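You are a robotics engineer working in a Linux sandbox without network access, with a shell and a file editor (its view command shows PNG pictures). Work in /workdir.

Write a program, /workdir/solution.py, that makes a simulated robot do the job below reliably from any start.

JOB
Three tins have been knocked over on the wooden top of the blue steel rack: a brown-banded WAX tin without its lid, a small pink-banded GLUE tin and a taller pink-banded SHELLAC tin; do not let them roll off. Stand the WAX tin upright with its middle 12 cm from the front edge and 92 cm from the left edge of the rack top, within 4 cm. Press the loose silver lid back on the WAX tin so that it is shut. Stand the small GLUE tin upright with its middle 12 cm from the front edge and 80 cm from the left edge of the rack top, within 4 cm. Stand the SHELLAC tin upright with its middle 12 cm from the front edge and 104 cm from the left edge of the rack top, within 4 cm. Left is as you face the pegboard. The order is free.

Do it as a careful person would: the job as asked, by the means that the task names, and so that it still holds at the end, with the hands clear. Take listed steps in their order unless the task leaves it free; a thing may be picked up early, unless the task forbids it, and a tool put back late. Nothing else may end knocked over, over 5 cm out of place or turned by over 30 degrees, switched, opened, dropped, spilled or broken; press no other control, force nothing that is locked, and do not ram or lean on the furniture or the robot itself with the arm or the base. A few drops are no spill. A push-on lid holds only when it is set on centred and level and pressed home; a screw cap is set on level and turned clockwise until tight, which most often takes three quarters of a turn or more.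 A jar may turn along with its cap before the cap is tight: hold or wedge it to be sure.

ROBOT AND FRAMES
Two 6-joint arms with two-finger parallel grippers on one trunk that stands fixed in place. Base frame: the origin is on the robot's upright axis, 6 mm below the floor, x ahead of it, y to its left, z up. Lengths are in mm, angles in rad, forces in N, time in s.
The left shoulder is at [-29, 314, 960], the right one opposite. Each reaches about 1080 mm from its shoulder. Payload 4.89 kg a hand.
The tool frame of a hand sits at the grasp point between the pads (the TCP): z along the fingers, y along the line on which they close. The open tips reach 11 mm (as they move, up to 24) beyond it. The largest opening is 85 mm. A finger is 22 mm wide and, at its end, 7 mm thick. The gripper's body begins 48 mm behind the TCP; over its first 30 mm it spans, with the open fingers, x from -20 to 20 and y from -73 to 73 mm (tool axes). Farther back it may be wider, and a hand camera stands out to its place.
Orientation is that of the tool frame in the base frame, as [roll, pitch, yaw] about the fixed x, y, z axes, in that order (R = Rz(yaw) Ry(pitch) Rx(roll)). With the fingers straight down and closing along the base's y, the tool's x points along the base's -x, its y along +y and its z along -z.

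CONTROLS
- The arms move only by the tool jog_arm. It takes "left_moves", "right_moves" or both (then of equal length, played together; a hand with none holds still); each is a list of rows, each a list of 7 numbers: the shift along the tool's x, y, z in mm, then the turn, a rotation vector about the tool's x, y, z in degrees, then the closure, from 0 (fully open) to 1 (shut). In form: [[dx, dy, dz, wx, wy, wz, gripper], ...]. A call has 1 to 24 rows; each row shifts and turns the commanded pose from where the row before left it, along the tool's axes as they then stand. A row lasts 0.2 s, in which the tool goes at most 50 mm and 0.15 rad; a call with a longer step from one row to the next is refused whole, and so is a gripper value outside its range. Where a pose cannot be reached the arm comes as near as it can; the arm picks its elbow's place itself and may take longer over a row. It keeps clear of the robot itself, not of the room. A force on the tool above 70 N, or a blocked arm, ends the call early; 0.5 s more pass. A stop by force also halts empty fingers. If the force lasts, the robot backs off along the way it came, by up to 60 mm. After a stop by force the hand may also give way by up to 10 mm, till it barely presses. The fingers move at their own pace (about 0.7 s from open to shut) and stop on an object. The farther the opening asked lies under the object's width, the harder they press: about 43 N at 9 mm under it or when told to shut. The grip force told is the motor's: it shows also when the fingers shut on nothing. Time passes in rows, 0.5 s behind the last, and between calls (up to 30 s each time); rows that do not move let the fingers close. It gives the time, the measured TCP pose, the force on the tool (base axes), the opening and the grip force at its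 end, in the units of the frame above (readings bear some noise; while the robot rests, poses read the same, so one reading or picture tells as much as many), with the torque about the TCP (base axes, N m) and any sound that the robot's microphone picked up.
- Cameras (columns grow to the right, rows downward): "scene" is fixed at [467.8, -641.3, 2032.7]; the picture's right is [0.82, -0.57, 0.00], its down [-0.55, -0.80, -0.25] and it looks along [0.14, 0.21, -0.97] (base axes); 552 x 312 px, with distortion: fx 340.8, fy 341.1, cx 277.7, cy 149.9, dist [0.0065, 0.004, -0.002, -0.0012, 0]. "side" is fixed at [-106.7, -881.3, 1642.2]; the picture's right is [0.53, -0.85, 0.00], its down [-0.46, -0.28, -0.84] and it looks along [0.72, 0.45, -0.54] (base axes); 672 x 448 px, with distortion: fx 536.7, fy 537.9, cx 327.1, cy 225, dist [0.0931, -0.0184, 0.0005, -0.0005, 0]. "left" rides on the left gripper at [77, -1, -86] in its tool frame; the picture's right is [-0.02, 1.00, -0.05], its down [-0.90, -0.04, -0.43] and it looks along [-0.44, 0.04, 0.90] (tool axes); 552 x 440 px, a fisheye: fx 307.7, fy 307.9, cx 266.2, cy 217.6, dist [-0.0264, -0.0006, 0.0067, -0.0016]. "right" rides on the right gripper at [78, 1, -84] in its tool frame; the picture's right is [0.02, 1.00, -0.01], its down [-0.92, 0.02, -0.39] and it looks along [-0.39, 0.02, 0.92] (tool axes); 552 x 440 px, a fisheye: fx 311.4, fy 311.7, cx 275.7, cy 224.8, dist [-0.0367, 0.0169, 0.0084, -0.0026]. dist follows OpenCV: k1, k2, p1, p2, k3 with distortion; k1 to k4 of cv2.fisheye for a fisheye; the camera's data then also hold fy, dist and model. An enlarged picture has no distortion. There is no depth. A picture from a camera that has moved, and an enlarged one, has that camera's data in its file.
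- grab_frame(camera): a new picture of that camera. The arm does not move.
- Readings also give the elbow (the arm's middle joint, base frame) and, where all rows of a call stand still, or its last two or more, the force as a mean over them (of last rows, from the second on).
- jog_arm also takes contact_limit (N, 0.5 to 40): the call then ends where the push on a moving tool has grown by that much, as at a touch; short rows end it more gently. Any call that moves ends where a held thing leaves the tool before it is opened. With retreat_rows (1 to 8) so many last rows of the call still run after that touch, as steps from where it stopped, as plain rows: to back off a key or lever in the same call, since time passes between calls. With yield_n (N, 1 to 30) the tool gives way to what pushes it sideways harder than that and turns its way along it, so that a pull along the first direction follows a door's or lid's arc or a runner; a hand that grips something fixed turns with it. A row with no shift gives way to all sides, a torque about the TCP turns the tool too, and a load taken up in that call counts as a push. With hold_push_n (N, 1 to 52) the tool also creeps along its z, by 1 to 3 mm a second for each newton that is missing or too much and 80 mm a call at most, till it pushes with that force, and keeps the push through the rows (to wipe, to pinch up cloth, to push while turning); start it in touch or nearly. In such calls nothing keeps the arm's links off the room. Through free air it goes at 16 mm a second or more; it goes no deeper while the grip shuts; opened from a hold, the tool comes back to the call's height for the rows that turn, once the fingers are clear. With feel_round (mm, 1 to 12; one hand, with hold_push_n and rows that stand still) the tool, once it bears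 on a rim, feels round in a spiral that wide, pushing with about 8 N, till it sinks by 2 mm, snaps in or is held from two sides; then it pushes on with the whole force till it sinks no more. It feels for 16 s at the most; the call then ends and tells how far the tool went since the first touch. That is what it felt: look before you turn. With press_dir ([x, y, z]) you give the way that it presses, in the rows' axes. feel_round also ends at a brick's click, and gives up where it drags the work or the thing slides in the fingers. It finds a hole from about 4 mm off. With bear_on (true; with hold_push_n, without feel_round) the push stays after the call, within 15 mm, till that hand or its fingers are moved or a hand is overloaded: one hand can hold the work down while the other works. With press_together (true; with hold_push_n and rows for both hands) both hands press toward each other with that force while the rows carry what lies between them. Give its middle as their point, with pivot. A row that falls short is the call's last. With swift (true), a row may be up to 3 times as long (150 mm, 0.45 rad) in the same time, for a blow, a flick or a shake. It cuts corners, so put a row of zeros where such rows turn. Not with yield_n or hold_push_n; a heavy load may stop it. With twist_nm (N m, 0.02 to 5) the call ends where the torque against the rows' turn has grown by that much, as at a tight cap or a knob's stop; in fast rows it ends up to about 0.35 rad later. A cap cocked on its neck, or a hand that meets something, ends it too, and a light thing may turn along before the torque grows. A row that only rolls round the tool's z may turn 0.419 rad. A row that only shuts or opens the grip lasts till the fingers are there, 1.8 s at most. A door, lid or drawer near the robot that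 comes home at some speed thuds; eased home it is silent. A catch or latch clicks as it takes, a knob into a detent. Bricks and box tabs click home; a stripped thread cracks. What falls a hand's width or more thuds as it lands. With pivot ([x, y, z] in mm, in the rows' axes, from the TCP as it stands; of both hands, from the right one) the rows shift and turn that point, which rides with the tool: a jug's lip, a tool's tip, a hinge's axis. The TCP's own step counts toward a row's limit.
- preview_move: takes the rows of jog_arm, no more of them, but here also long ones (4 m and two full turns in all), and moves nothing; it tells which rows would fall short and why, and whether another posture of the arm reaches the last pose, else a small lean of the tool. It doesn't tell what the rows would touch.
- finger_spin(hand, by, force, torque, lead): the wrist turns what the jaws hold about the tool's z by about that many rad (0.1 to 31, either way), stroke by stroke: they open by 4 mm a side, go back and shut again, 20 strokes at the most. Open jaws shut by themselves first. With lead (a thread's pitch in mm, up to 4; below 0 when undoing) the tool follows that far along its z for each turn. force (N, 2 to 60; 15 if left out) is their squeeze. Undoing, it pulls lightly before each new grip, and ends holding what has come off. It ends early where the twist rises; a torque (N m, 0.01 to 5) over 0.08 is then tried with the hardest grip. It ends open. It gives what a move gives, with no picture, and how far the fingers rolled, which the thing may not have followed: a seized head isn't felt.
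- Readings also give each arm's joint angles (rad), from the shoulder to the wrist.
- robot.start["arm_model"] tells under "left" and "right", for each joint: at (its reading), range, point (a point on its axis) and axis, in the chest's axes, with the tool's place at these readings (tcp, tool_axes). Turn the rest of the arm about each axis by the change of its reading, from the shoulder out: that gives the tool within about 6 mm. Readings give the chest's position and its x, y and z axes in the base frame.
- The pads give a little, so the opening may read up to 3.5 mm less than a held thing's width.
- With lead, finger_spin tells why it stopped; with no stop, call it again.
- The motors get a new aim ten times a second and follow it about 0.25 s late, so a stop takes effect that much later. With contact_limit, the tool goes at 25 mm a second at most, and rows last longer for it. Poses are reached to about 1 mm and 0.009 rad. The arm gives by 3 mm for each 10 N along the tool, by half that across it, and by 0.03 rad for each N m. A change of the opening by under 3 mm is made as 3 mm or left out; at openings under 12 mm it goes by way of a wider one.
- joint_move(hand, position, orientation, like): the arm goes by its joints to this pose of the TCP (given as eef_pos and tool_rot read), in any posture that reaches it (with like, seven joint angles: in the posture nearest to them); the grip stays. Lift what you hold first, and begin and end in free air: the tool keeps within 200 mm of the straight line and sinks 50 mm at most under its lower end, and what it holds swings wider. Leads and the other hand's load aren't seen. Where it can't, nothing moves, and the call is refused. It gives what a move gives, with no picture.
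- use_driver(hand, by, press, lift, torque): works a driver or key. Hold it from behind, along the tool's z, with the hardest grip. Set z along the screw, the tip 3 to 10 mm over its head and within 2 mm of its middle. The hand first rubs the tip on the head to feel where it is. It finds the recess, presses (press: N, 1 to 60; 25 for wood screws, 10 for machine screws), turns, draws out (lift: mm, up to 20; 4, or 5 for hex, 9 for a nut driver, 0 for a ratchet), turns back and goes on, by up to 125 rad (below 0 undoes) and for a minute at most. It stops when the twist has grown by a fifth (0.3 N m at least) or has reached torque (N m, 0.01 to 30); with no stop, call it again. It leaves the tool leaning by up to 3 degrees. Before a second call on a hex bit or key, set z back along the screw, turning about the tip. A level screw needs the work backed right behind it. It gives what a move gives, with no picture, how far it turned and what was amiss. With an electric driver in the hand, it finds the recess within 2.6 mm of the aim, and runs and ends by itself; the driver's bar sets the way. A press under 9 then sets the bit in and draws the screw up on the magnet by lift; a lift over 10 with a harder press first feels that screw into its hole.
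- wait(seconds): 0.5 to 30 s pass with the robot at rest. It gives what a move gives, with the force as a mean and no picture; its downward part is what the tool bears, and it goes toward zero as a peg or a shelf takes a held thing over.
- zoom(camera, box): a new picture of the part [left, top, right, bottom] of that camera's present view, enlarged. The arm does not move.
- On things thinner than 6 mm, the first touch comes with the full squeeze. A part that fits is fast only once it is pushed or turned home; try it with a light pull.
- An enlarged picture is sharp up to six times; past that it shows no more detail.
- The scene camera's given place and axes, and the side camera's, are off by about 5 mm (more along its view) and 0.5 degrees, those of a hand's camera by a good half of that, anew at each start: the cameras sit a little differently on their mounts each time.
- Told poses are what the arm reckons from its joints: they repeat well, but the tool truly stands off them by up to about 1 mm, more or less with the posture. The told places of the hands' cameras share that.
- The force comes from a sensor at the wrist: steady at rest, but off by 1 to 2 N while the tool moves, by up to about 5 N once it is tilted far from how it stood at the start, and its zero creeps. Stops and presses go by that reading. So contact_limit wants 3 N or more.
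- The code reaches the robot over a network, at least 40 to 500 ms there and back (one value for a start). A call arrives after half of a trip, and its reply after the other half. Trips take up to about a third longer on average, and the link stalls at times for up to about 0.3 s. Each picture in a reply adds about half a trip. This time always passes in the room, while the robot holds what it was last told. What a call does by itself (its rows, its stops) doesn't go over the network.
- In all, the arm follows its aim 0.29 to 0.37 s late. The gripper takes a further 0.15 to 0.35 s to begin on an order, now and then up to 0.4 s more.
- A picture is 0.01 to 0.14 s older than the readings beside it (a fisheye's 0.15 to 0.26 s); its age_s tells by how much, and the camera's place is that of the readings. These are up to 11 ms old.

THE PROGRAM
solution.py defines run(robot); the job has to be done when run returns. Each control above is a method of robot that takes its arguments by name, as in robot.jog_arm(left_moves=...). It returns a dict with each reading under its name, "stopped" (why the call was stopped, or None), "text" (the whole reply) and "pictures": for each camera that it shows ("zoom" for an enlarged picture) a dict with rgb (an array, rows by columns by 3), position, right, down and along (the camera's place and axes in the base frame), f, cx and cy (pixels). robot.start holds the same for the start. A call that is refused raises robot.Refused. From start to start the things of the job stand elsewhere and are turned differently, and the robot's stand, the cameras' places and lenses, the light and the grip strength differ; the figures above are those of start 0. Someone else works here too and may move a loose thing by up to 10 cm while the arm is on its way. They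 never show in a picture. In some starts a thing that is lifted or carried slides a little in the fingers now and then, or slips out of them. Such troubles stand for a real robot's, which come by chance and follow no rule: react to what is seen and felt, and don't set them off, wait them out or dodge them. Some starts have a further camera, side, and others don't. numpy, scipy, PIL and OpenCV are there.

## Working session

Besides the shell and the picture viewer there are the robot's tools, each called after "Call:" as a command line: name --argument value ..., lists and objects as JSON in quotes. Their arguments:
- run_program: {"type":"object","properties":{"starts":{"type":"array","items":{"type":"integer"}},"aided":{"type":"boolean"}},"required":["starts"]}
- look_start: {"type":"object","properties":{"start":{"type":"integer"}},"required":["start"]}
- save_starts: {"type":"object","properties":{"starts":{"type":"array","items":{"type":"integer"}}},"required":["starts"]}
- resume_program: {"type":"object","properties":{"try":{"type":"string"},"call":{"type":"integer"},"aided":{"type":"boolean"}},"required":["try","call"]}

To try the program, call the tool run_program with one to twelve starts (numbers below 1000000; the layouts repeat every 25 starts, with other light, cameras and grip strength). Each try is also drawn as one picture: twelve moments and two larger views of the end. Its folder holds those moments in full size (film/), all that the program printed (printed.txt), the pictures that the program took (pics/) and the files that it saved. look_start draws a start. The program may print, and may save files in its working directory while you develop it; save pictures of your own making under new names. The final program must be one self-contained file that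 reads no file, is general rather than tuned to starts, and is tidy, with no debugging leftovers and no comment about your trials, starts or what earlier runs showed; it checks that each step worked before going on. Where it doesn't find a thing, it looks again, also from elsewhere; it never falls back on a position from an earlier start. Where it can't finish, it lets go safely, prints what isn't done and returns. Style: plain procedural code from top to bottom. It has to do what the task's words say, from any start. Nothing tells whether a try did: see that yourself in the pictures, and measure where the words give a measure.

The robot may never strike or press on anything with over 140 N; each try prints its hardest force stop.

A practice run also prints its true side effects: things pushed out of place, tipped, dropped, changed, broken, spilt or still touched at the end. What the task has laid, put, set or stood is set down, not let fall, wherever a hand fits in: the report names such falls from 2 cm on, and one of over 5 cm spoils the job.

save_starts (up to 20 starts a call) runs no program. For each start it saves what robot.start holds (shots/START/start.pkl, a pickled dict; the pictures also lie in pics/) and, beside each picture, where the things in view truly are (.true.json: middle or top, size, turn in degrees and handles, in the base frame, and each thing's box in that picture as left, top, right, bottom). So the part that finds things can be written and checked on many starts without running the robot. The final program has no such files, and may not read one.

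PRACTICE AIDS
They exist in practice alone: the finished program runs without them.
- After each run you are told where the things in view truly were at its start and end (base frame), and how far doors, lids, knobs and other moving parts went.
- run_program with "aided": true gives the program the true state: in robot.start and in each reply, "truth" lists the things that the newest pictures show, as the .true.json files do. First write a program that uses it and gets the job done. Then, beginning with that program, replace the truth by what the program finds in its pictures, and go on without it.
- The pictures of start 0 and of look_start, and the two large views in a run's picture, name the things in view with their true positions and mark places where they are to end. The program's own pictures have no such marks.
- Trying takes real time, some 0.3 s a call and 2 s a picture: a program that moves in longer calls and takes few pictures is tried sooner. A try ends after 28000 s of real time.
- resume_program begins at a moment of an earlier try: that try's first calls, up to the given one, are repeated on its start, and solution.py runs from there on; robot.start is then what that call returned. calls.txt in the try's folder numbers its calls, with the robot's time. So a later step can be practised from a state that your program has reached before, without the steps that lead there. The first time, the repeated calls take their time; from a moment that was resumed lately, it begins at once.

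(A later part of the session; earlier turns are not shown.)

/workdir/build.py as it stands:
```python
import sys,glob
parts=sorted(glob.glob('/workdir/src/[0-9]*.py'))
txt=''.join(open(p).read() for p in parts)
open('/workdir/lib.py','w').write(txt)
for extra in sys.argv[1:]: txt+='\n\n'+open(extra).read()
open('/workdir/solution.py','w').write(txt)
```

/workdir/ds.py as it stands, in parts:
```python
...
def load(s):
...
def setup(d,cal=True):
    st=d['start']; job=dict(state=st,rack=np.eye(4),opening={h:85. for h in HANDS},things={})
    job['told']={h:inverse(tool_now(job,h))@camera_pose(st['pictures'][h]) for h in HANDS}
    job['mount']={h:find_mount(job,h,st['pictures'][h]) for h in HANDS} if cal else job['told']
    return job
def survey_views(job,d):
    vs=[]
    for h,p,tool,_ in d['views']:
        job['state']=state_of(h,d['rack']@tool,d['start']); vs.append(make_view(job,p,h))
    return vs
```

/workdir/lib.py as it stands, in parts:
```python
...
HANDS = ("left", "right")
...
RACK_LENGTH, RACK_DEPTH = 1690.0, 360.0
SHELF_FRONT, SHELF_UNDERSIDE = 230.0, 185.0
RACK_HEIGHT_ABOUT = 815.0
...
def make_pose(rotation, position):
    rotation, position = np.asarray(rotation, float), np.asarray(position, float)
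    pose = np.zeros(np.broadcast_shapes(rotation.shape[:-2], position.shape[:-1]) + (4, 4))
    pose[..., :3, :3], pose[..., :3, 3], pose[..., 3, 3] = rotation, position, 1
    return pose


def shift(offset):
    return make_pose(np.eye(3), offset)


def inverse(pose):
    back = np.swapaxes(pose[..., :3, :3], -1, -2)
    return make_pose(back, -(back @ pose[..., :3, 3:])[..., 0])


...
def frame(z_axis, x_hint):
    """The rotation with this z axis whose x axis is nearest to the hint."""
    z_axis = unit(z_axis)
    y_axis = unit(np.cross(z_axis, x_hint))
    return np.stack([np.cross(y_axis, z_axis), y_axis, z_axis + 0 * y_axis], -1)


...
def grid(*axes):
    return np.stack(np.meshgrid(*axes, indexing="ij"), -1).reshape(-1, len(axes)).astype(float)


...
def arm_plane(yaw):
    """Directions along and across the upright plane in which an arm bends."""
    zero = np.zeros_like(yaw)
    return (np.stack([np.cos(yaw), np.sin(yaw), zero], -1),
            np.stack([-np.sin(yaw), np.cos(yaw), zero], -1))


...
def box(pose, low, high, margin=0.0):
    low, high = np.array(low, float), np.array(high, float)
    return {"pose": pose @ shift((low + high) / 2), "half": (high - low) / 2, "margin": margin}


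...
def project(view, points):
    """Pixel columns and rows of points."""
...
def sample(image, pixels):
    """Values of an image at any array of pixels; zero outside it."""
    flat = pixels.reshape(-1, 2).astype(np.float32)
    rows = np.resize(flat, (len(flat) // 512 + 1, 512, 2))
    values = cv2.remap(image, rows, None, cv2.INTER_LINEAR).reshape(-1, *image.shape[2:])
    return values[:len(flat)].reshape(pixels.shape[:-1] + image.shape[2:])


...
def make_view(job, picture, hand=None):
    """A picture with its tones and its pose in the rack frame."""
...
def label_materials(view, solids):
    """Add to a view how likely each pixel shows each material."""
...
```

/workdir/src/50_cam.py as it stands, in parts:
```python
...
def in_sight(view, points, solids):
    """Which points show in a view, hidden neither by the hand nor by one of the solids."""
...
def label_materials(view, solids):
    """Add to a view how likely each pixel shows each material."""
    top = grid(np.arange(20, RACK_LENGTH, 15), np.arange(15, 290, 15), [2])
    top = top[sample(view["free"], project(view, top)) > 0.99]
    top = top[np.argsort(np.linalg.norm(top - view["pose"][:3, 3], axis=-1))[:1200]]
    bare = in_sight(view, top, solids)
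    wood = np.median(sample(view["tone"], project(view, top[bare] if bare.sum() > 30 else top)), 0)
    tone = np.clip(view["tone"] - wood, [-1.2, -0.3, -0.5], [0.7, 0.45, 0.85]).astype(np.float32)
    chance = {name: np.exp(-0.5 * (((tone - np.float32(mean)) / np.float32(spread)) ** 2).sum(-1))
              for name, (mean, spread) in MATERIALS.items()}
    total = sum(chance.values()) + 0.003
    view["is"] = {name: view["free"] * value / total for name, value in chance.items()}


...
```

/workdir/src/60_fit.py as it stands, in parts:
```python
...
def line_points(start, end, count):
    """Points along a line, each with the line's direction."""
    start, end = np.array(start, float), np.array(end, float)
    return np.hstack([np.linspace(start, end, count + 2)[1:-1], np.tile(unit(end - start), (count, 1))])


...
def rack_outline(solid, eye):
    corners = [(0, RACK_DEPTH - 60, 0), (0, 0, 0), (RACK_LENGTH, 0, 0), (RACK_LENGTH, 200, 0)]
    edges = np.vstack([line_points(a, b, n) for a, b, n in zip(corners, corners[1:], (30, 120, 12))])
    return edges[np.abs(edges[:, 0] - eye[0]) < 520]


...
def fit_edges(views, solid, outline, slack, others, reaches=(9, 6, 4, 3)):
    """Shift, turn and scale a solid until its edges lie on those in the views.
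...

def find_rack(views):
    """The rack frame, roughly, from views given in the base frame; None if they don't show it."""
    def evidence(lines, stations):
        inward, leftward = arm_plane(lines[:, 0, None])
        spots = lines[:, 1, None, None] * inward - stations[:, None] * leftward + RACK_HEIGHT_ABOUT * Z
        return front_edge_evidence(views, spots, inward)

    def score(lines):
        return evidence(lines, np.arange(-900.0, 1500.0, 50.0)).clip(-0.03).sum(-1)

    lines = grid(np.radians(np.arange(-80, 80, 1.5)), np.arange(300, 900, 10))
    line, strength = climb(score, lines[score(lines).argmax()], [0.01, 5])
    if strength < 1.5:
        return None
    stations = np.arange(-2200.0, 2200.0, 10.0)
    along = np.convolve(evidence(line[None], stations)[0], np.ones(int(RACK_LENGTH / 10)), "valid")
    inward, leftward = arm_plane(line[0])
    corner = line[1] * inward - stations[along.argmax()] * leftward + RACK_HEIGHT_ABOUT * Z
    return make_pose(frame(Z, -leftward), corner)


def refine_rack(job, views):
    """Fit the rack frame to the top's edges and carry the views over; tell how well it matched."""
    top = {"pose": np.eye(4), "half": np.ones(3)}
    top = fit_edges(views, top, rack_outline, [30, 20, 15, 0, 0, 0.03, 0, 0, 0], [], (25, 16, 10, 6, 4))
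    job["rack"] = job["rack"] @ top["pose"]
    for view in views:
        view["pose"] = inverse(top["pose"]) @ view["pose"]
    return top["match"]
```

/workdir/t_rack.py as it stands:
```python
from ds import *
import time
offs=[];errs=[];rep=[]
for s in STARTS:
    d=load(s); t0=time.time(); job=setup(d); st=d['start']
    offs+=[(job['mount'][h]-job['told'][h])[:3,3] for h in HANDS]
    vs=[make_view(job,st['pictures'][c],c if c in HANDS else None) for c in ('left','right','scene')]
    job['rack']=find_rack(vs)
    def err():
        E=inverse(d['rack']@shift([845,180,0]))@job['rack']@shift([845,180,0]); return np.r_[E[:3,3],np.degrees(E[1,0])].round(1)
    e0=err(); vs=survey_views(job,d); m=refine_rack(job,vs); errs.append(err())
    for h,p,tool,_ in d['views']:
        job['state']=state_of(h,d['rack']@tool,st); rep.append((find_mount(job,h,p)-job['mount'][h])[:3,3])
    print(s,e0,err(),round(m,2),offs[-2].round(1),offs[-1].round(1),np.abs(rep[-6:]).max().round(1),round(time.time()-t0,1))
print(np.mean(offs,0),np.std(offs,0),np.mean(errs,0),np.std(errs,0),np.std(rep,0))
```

View /tmp/a.png

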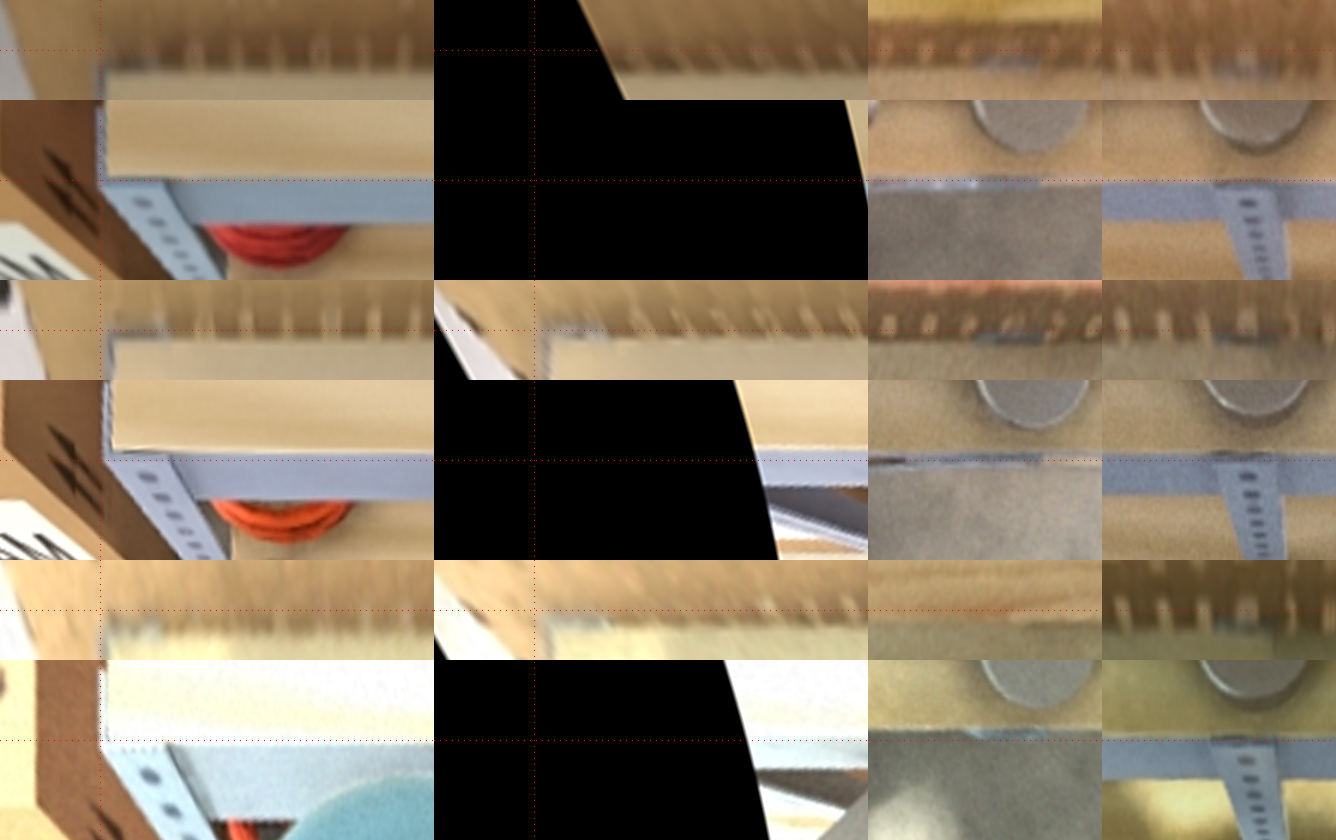

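```bash
cd /workdir; python3 - <<'E'
s=open('src/60_fit.py').read()
a=s.index("    stations = np.arange(-2200.0")
s=s[:a]+'''    inward, leftward = arm_plane(line[0])
    return make_pose(frame(Z, -leftward), line[1] * inward + RACK_HEIGHT_ABOUT * Z)


def find_left_end(views, places):
    """The place along the front edge where the blue beam, the posts and the top's end put it."""
    beam = grid(np.arange(10, RACK_LENGTH, 20), [0], [-26])
    posts = grid([20, RACK_LENGTH / 2, RACK_LENGTH - 20], [0], np.arange(-80, -300, -30))
    ends = grid([3, RACK_LENGTH - 3], np.arange(20, 230, 20), [0])
    offsets = places[:, None, None] * X
    score = np.zeros(len(places))
    for view in views:
        blue = view["is"]["blue"] - 0.25 * view["free"]
        score += sample(blue, project(view, beam + offsets)).sum(-1)
        left, post, right = (sample(blue, project(view, posts + offsets + x * X)) for x in (-45, 0, 45))
        score += np.maximum(post - np.maximum(left, right), 0).sum(-1)
        pixels = project(view, np.array([ends + offsets - 7 * X, ends + offsets + 7 * X]))
        step = np.linalg.norm(np.diff(sample(view["tone"], pixels), axis=0)[0], axis=-1)
        score += np.median(np.minimum(step, 0.3) * sample(view["free"], pixels).min(0), -1) * 10
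    return places[ndimage.gaussian_filter1d(score, 1.5).argmax()]


def move_rack(job, views, change):
    """Correct the rack frame and carry the views and things over into it."""
    job["rack"] = job["rack"] @ change
    for item in views + list(job["things"].values()):
        item["pose"] = inverse(change) @ item["pose"]


def refine_rack(job, views):
    """Fit the rack frame to the top's edges; tell how well they matched."""
    for view in views:
        label_materials(view, [])
    move_rack(job, views, shift(find_left_end(views, np.arange(-400.0, 400.0, 4.0)) * X))
    top = {"pose": np.eye(4), "half": np.ones(3)}
    top = fit_edges(views, top, rack_outline, [20, 20, 15, 0, 0, 0.03, 0, 0, 0], [], (20, 14, 10, 6, 4))
    move_rack(job, views, top["pose"])
    return top["match"]
'''
s=s.replace('''    corners = [(0, RACK_DEPTH - 60, 0), (0, 0, 0), (RACK_LENGTH, 0, 0), (RACK_LENGTH, 200, 0)]
    edges = np.vstack([line_points(a, b, n) for a, b, n in zip(corners, corners[1:], (30, 120, 12))])
''','''    """The edges of the wooden top near the eye; the wood lies a little inside the steel frame."""
    corners = [(4, 3, 0), (RACK_LENGTH - 4, 3, 0), (RACK_LENGTH - 4, RACK_DEPTH - 5, 0), (4, RACK_DEPTH - 5, 0)]
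    edges = np.vstack([line_points(corners[i - 1], corners[i], n) for i, n in enumerate((36, 120, 14, 60))])
''')
s=s.replace("0, 0, 0], [], (20, 14","0, 0, 0], [shelf], (20, 14").replace('''    top = {"pose": np.eye(4), "half": np.ones(3)}
''','''    shelf = box(np.eye(4), [-200, SHELF_FRONT, SHELF_UNDERSIDE], [RACK_LENGTH + 200, 900, 1500])
    top = {"pose": np.eye(4), "half": np.ones(3)}
''')
s=s.replace('"""The rack frame, roughly, from views given in the base frame; None if they don\'t show it."""','"""A rack frame somewhere on the front edge, from views in the base frame, or None."""').replace("def find_rack(","def find_front_edge(")
open('src/60_fit.py','w').write(s)
s=open('t_rack.py').read()
s=s.replace("job['rack']=find_rack(vs)","""move_rack(job,vs,find_front_edge(vs))
    for v in vs: label_materials(v,[])
    move_rack(job,vs,shift(find_left_end(vs,np.arange(-1600.,400,8))*X))""").replace("import time","import time; np.set_printoptions(suppress=True)").replace(",offs[-2].round(1),offs[-1].round(1)","")
open('t_rack.py','w').write(s)
E
python3 build.py; python3 t_rack.py
```

```text
0 [-822.9   12.7   -6.     0.1] [-1201.      2.5     0.5    -0.2] 0.65 0.4 1.2
1 [-818.9   -5.6    7.     0.9] [-816.1   -6.4   -4.1    0.4] 0.73 0.3 1.0
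2 [0.8 3.4 6.  0.4] [-2.4 -2.5  0.9  0.5] 0.83 1.3 1.1
3 [832.1 -12.1  -4.   -0.7] [428.8   0.8  -1.5  -0. ] 0.79 0.9 1.1
4 [ 2.9 -0.8 10.   0.1] [-2.9  0.3 -2.3  0.8] 0.83 0.5 1.1
5 [7.5 7.4 9.  0.8] [1.9 0.6 4.1 0.6] 0.83 0.5 1.1
6 [1.  6.2 0.  0.7] [-409.3    0.3   -2.2   -0.2] 0.77 0.3 1.1
7 [-2.8  0.5 -2.  -0.3] [-2.1 -1.  -3.1 -0.5] 0.89 0.3 1.0
8 [0.5 9.6 7.  0.2] [ 0.  -0.1 -1.9  0.2] 0.93 0.7 1.0
9 [ 0.3  4.8 -5.   0.3] [-3.1 -0.7 -4.   0.2] 0.94 0.7 1.1
10 [-3.1 -0.8 -2.  -0.5] [ 2.5  0.9  1.  -0. ] 0.92 0.7 1.0
11 [ 0.2 12.   2.   0.2] [-0.3 -0.  -1.5  0. ] 0.88 0.4 1.0
12 [5.  7.  6.  0.4] [ 3.   0.9 -0.3  0.1] 0.9 0.2 1.0
13 [ 1.7 -2.6  3.  -0.9] [ 0.8 -0.3 -4.8 -0.4] 0.94 0.4 1.0
14 [ 2.8 -6.4 -5.   0.1] [-2.9 -1.2 -3.7 -0. ] 0.97 0.4 1.0
15 [ 2.9 10.7  1.   0.3] [-2.2 -0.3 -1.9  0.1] 0.9 0.8 1.1
16 [-0.3  7.7 -9.  -0.7] [-1.1 -0.9 -2.8 -0.5] 0.97 0.6 1.0
17 [ 7.4  7.7 -8.   1. ] [ 1.8 -0.3 -0.8  0.3] 0.94 0.5 1.1
18 [-3.3  6.2  2.  -0.5] [-3.7 -1.3 -3.2 -0.1] 0.94 0.8 1.0
19 [ 5.9  9.6 -5.  -0.8] [-0.6 -0.8 -2.6 -0.4] 0.91 0.6 1.0
21 [-5.1  6.  -3.  -0.2] [ 5.  -1.9  0.4 -0.2] 0.89 0.5 1.0
22 [ 5.5 -3.6  1.  -0.1] [ 0.4 -0.7 -2.  -0.2] 0.87 0.5 0.9
23 [-8.2  0.7  3.   0.1] [-3.3 -0.8 -1.5  0.6] 0.96 0.6 1.1
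24 [ 3.1 -6.6 -6.  -0.3] [ 2.2 -1.2 -4.9 -0.1] 0.92 0.3 1.0
45 [ 3.  10.9 -1.   0.4] [-0.6 -0.1 -3.2 -0.1] 0.9 0.7 1.0
[ 0.01696917 -0.34297807  0.23294505] [2.0997482  1.68731694 3.252429  ] [-80.208  -0.568  -1.816   0.036] [303.25592086   1.55864557   2.03620824   0.34278856] [0.15257765 0.17150004 0.32472413]
```

```bash
cd /workdir; cat >> ds.py <<'E'
COL=dict(wood=(150,190,215),metal=(110,110,110),paper=(255,255,255),pink=(200,0,255),brown=(0,30,120),carton=(0,160,0),yellow=(0,240,240),blue=(255,60,0))
def classimg(v):
    return np.uint8(sum(v['is'][k][...,None]*np.array(c) for k,c in COL.items()))
np.set_printoptions(suppress=True,linewidth=200)
E
python3 - <<'E'
from ds import *
cols=[]
for s,i in ((3,1),(6,3),(0,1),(9,3),(45,1)):
    d=load(s); job=setup(d); job['rack']=d['rack']; v=survey_views(job,d)[i]; label_materials(v,[])
    cols.append(np.vstack([v['rgb'][::-1,::-1,::-1],classimg(v)[::-1,::-1]]))
cv2.imwrite('/tmp/a.png',cv2.resize(np.hstack(cols),None,fx=.65,fy=.65,interpolation=3))
E
```

```text
(no output)
```

View /tmp/a.png

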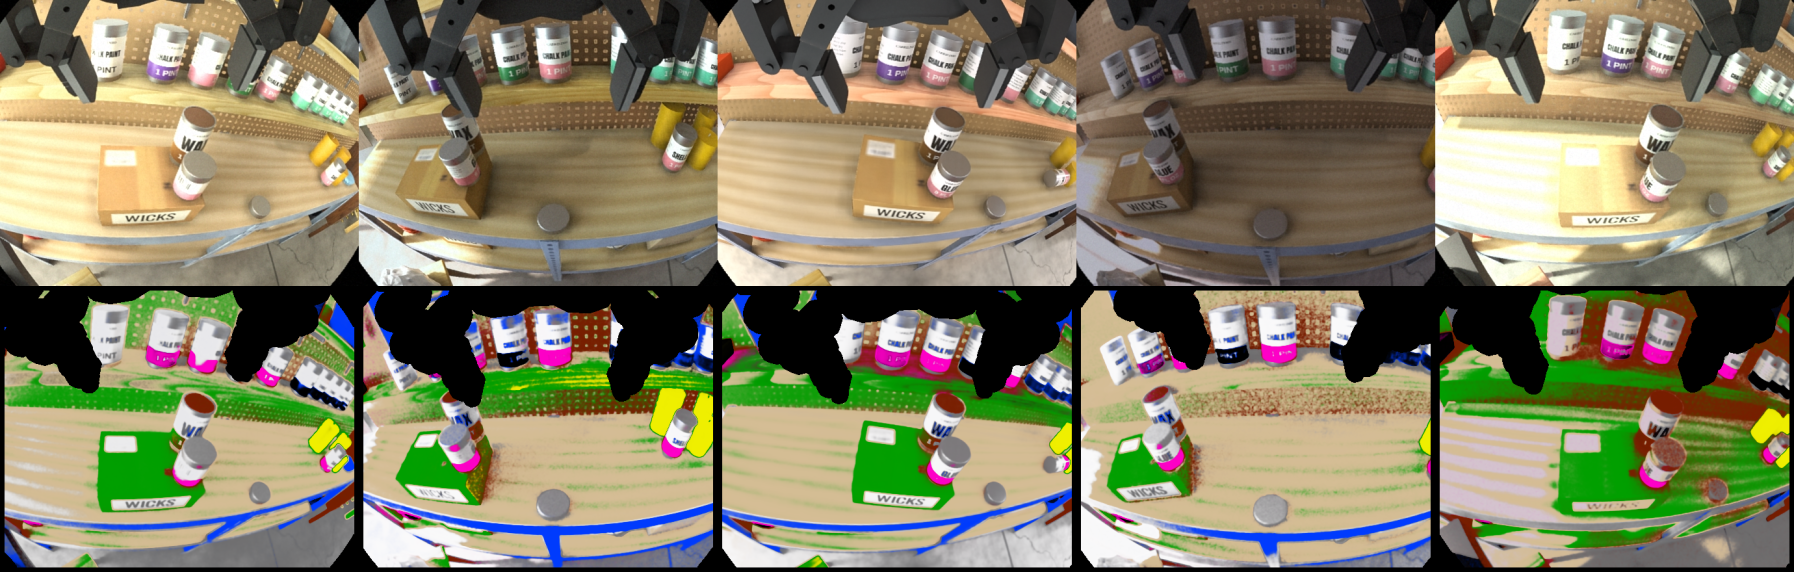

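```bash
cd /workdir; python3 - <<'E'
s=open('src/50_cam.py').read()
a=s.index("    top = top[np.argsort"); b=s.index("    tone = np.clip(")
s=s[:a]+'''    top = top[np.argsort(np.linalg.norm(top - view["pose"][:3, 3], axis=-1))[:1400]]
    bare = in_sight(view, top, solids) & (sample(view["rgb"], project(view, top)).max(-1) < 235)
    samples = sample(view["tone"], project(view, top[bare]))
    if len(samples) < 30:
        samples = view["tone"][view["free"] > 0]
    dim, bright = np.percentile(samples[:, 0], [10, 75])
    wood = np.median(samples[(samples[:, 0] >= dim) & (samples[:, 0] <= bright)], 0)
'''+s[b:]
open('src/50_cam.py','w').write(s)
s=open('src/60_fit.py').read()
a=s.index("    offsets = places[:, None, None] * X"); b=s.index("def move_rack")
s=s[:a]+'''    offsets = places[:, None, None] * X
    votes, seen, end_score = 0, 0, 0
    for view in views:
        steel = np.vstack([beam, posts]) + offsets
        beside = np.vstack([np.tile([0, 8, 50], (len(beam), 1)), np.tile(45 * X, (len(posts), 1))])
        pixels = project(view, np.array([steel, steel - beside, steel + beside]))
        warmth = sample(view["tone"][..., 1] + view["tone"][..., 2], pixels)
        free = sample(view["free"], pixels).min(0) * (view["pose"][1, 3] < -60)
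        votes = votes + free * (np.clip(warmth[1:].min(0) - warmth[0], 0, 0.3) - 0.06)
        seen = seen + free
        pixels = project(view, np.array([ends + offsets - 7 * X, ends + offsets + 7 * X]))
        step = np.linalg.norm(np.diff(sample(view["tone"], pixels), axis=0)[0], axis=-1)
        end_score += 3 * np.median(np.minimum(step, 0.3) * sample(view["free"], pixels).min(0), -1)
    score = (votes / np.sqrt(np.maximum(seen, 1))).sum(-1) + end_score
    global DBG; DBG=score
    return places[ndimage.gaussian_filter1d(score, 1.5).argmax()]


'''+s[b:]
s=s.replace('''    for view in views:
        label_materials(view, [])
    move_rack''','    move_rack')
open('src/60_fit.py','w').write(s)
s=open('t_rack.py').read()
s=s.replace("    for v in vs: label_materials(v,[])\n","").replace("    e0=err();","""    def mg():
        import lib; D=lib.DBG; k=D.argmax(); return round(float(D[k]),1),round(float(D[np.abs(np.arange(len(D))-k)>10].max()),1)
    m0=mg(); e0=err();""").replace("round(m,2),","round(m,2),m0,mg(),")
open('t_rack.py','w').write(s)
E
python3 build.py; python3 t_rack.py
```

```text
0 [-822.9   12.7   -6.     0.1] [-835.2    1.5   -1.1   -0. ] 0.75 (9.2, 7.4) (2.7, 1.4) 0.4 0.7
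1 [-818.9   -5.6    7.     0.9] [-816.1   -6.4   -4.1    0.4] 0.73 (7.5, 5.9) (11.1, 8.0) 0.3 0.6
2 [0.8 3.4 6.  0.4] [-2.5 -2.5  0.9  0.5] 0.83 (4.4, 3.5) (17.4, 14.5) 1.3 0.6
3 [ 0.2 -1.7 -4.  -0.7] [-3.9  0.9 -0.9 -0. ] 0.9 (12.3, 10.4) (17.4, 16.9) 0.9 0.6
4 [-5.1 -0.8 10.   0.1] [-3.   0.3 -2.3  0.8] 0.83 (10.3, 8.6) (22.9, 20.6) 0.5 0.7
5 [-816.4   -4.8    9.     0.8] [-439.    -4.1    3.4    0.7] 0.81 (6.0, 4.6) (11.9, 11.9) 0.5 0.6
6 [1.  6.2 0.  0.7] [ 1.  -0.7 -1.7 -0.1] 0.85 (16.6, 14.5) (15.6, 12.1) 0.3 0.6
7 [ 5.2  0.5 -2.  -0.3] [-2.1 -1.  -3.1 -0.5] 0.89 (23.0, 18.1) (24.4, 21.3) 0.3 0.6
8 [0.5 9.6 7.  0.2] [ 0.  -0.1 -1.9  0.2] 0.93 (8.9, 5.2) (-6.8, -8.2) 0.7 0.7
9 [ 0.3  4.8 -5.   0.3] [-3.1 -0.7 -4.   0.2] 0.94 (20.9, 15.2) (21.3, 18.1) 0.7 0.6
10 [-11.1  -0.7  -2.   -0.5] [ 2.5  0.9  1.  -0. ] 0.92 (16.9, 15.7) (22.3, 20.0) 0.7 0.6
11 [-823.8    9.1    2.     0.2] [-1219.      0.4    -1.     -0. ] 0.69 (0.2, -0.3) (0.1, -0.1) 0.4 0.5
12 [5.  7.  6.  0.4] [ 3.   0.9 -0.4  0.1] 0.91 (16.5, 12.2) (14.1, 10.1) 0.2 0.7
13 [ 1.7 -2.6  3.  -0.9] [ 0.8 -0.3 -4.8 -0.4] 0.94 (20.2, 16.2) (25.5, 22.5) 0.4 0.6
14 [ 2.8 -6.4 -5.   0.1] [-2.9 -1.2 -3.7 -0. ] 0.97 (22.2, 18.9) (23.8, 20.9) 0.4 0.6
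15 [ 2.9 10.7  1.   0.3] [-2.2 -0.3 -1.9  0.1] 0.9 (7.5, 4.0) (2.7, 0.2) 0.8 0.6
16 [-0.3  7.7 -9.  -0.7] [-1.1 -0.9 -2.8 -0.5] 0.97 (21.5, 16.4) (23.4, 19.0) 0.6 0.7
17 [ 7.4  7.7 -8.   1. ] [ 1.9 -0.3 -0.8  0.3] 0.95 (18.6, 15.3) (14.3, 12.3) 0.5 0.6
18 [-3.3  6.2  2.  -0.5] [-3.7 -1.3 -3.2 -0.1] 0.94 (0.9, -0.1) (5.4, 3.7) 0.8 0.6
19 [-2.1  9.7 -5.  -0.8] [-0.6 -0.8 -2.6 -0.4] 0.91 (7.3, 6.2) (6.1, 4.4) 0.6 0.5
21 [-5.1  6.  -3.  -0.2] [ 5.  -1.9  0.4 -0.2] 0.9 (13.5, 10.8) (19.6, 17.4) 0.5 0.6
22 [ 5.5 -3.6  1.  -0.1] [ 0.3 -0.7 -2.  -0.2] 0.87 (21.5, 17.4) (24.7, 20.9) 0.5 0.5
23 [-8.2  0.7  3.   0.1] [-3.2 -0.7 -1.5  0.6] 0.96 (19.6, 14.4) (25.1, 21.4) 0.6 0.5
24 [ 3.1 -6.6 -6.  -0.3] [ 2.2 -1.2 -4.9 -0.1] 0.92 (20.2, 16.6) (22.8, 19.4) 0.3 0.5
45 [ 3.  10.9 -1.   0.4] [-0.6 -0.1 -3.2 -0.1] 0.9 (6.6, 5.8) (1.6, 0.3) 0.7 0.6
[ 0.01696917 -0.34297807  0.23294505] [2.0997482  1.68731694 3.252429  ] [-132.86    -0.812   -1.848    0.052] [322.55850818   1.6167424    1.91689749   0.34423248] [0.15257765 0.17150004 0.32472413]
```

```bash
cd /workdir; python3 - <<'E'
from ds import *
rows=[]
for s in (0,8,11,13,5):
    d=load(s); job=setup(d); job['rack']=d['rack']; st=d['start']
    v0=[make_view(job,st['pictures'][c],c if c in HANDS else None) for c in ('left','right')]
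    ims=[]
    for v in v0:
        a,b=np.meshgrid(np.arange(-400,1900,2.5),np.arange(60,-220,-2.5))
        im=cv2.remap(v['rgb'],project(v,np.stack([a,0*a,b],-1)).astype('f'),None,1)[:,:,::-1].copy()
        for y in (24,54): im[y,::6]=(0,0,255)
        for x in (160,836): im[::6,x]=(0,0,255)
        ims.append(im)
    rows.append(np.hstack(ims))
cv2.imwrite('/tmp/a.png',np.vstack(rows))
E
```

```text
(no output)
```

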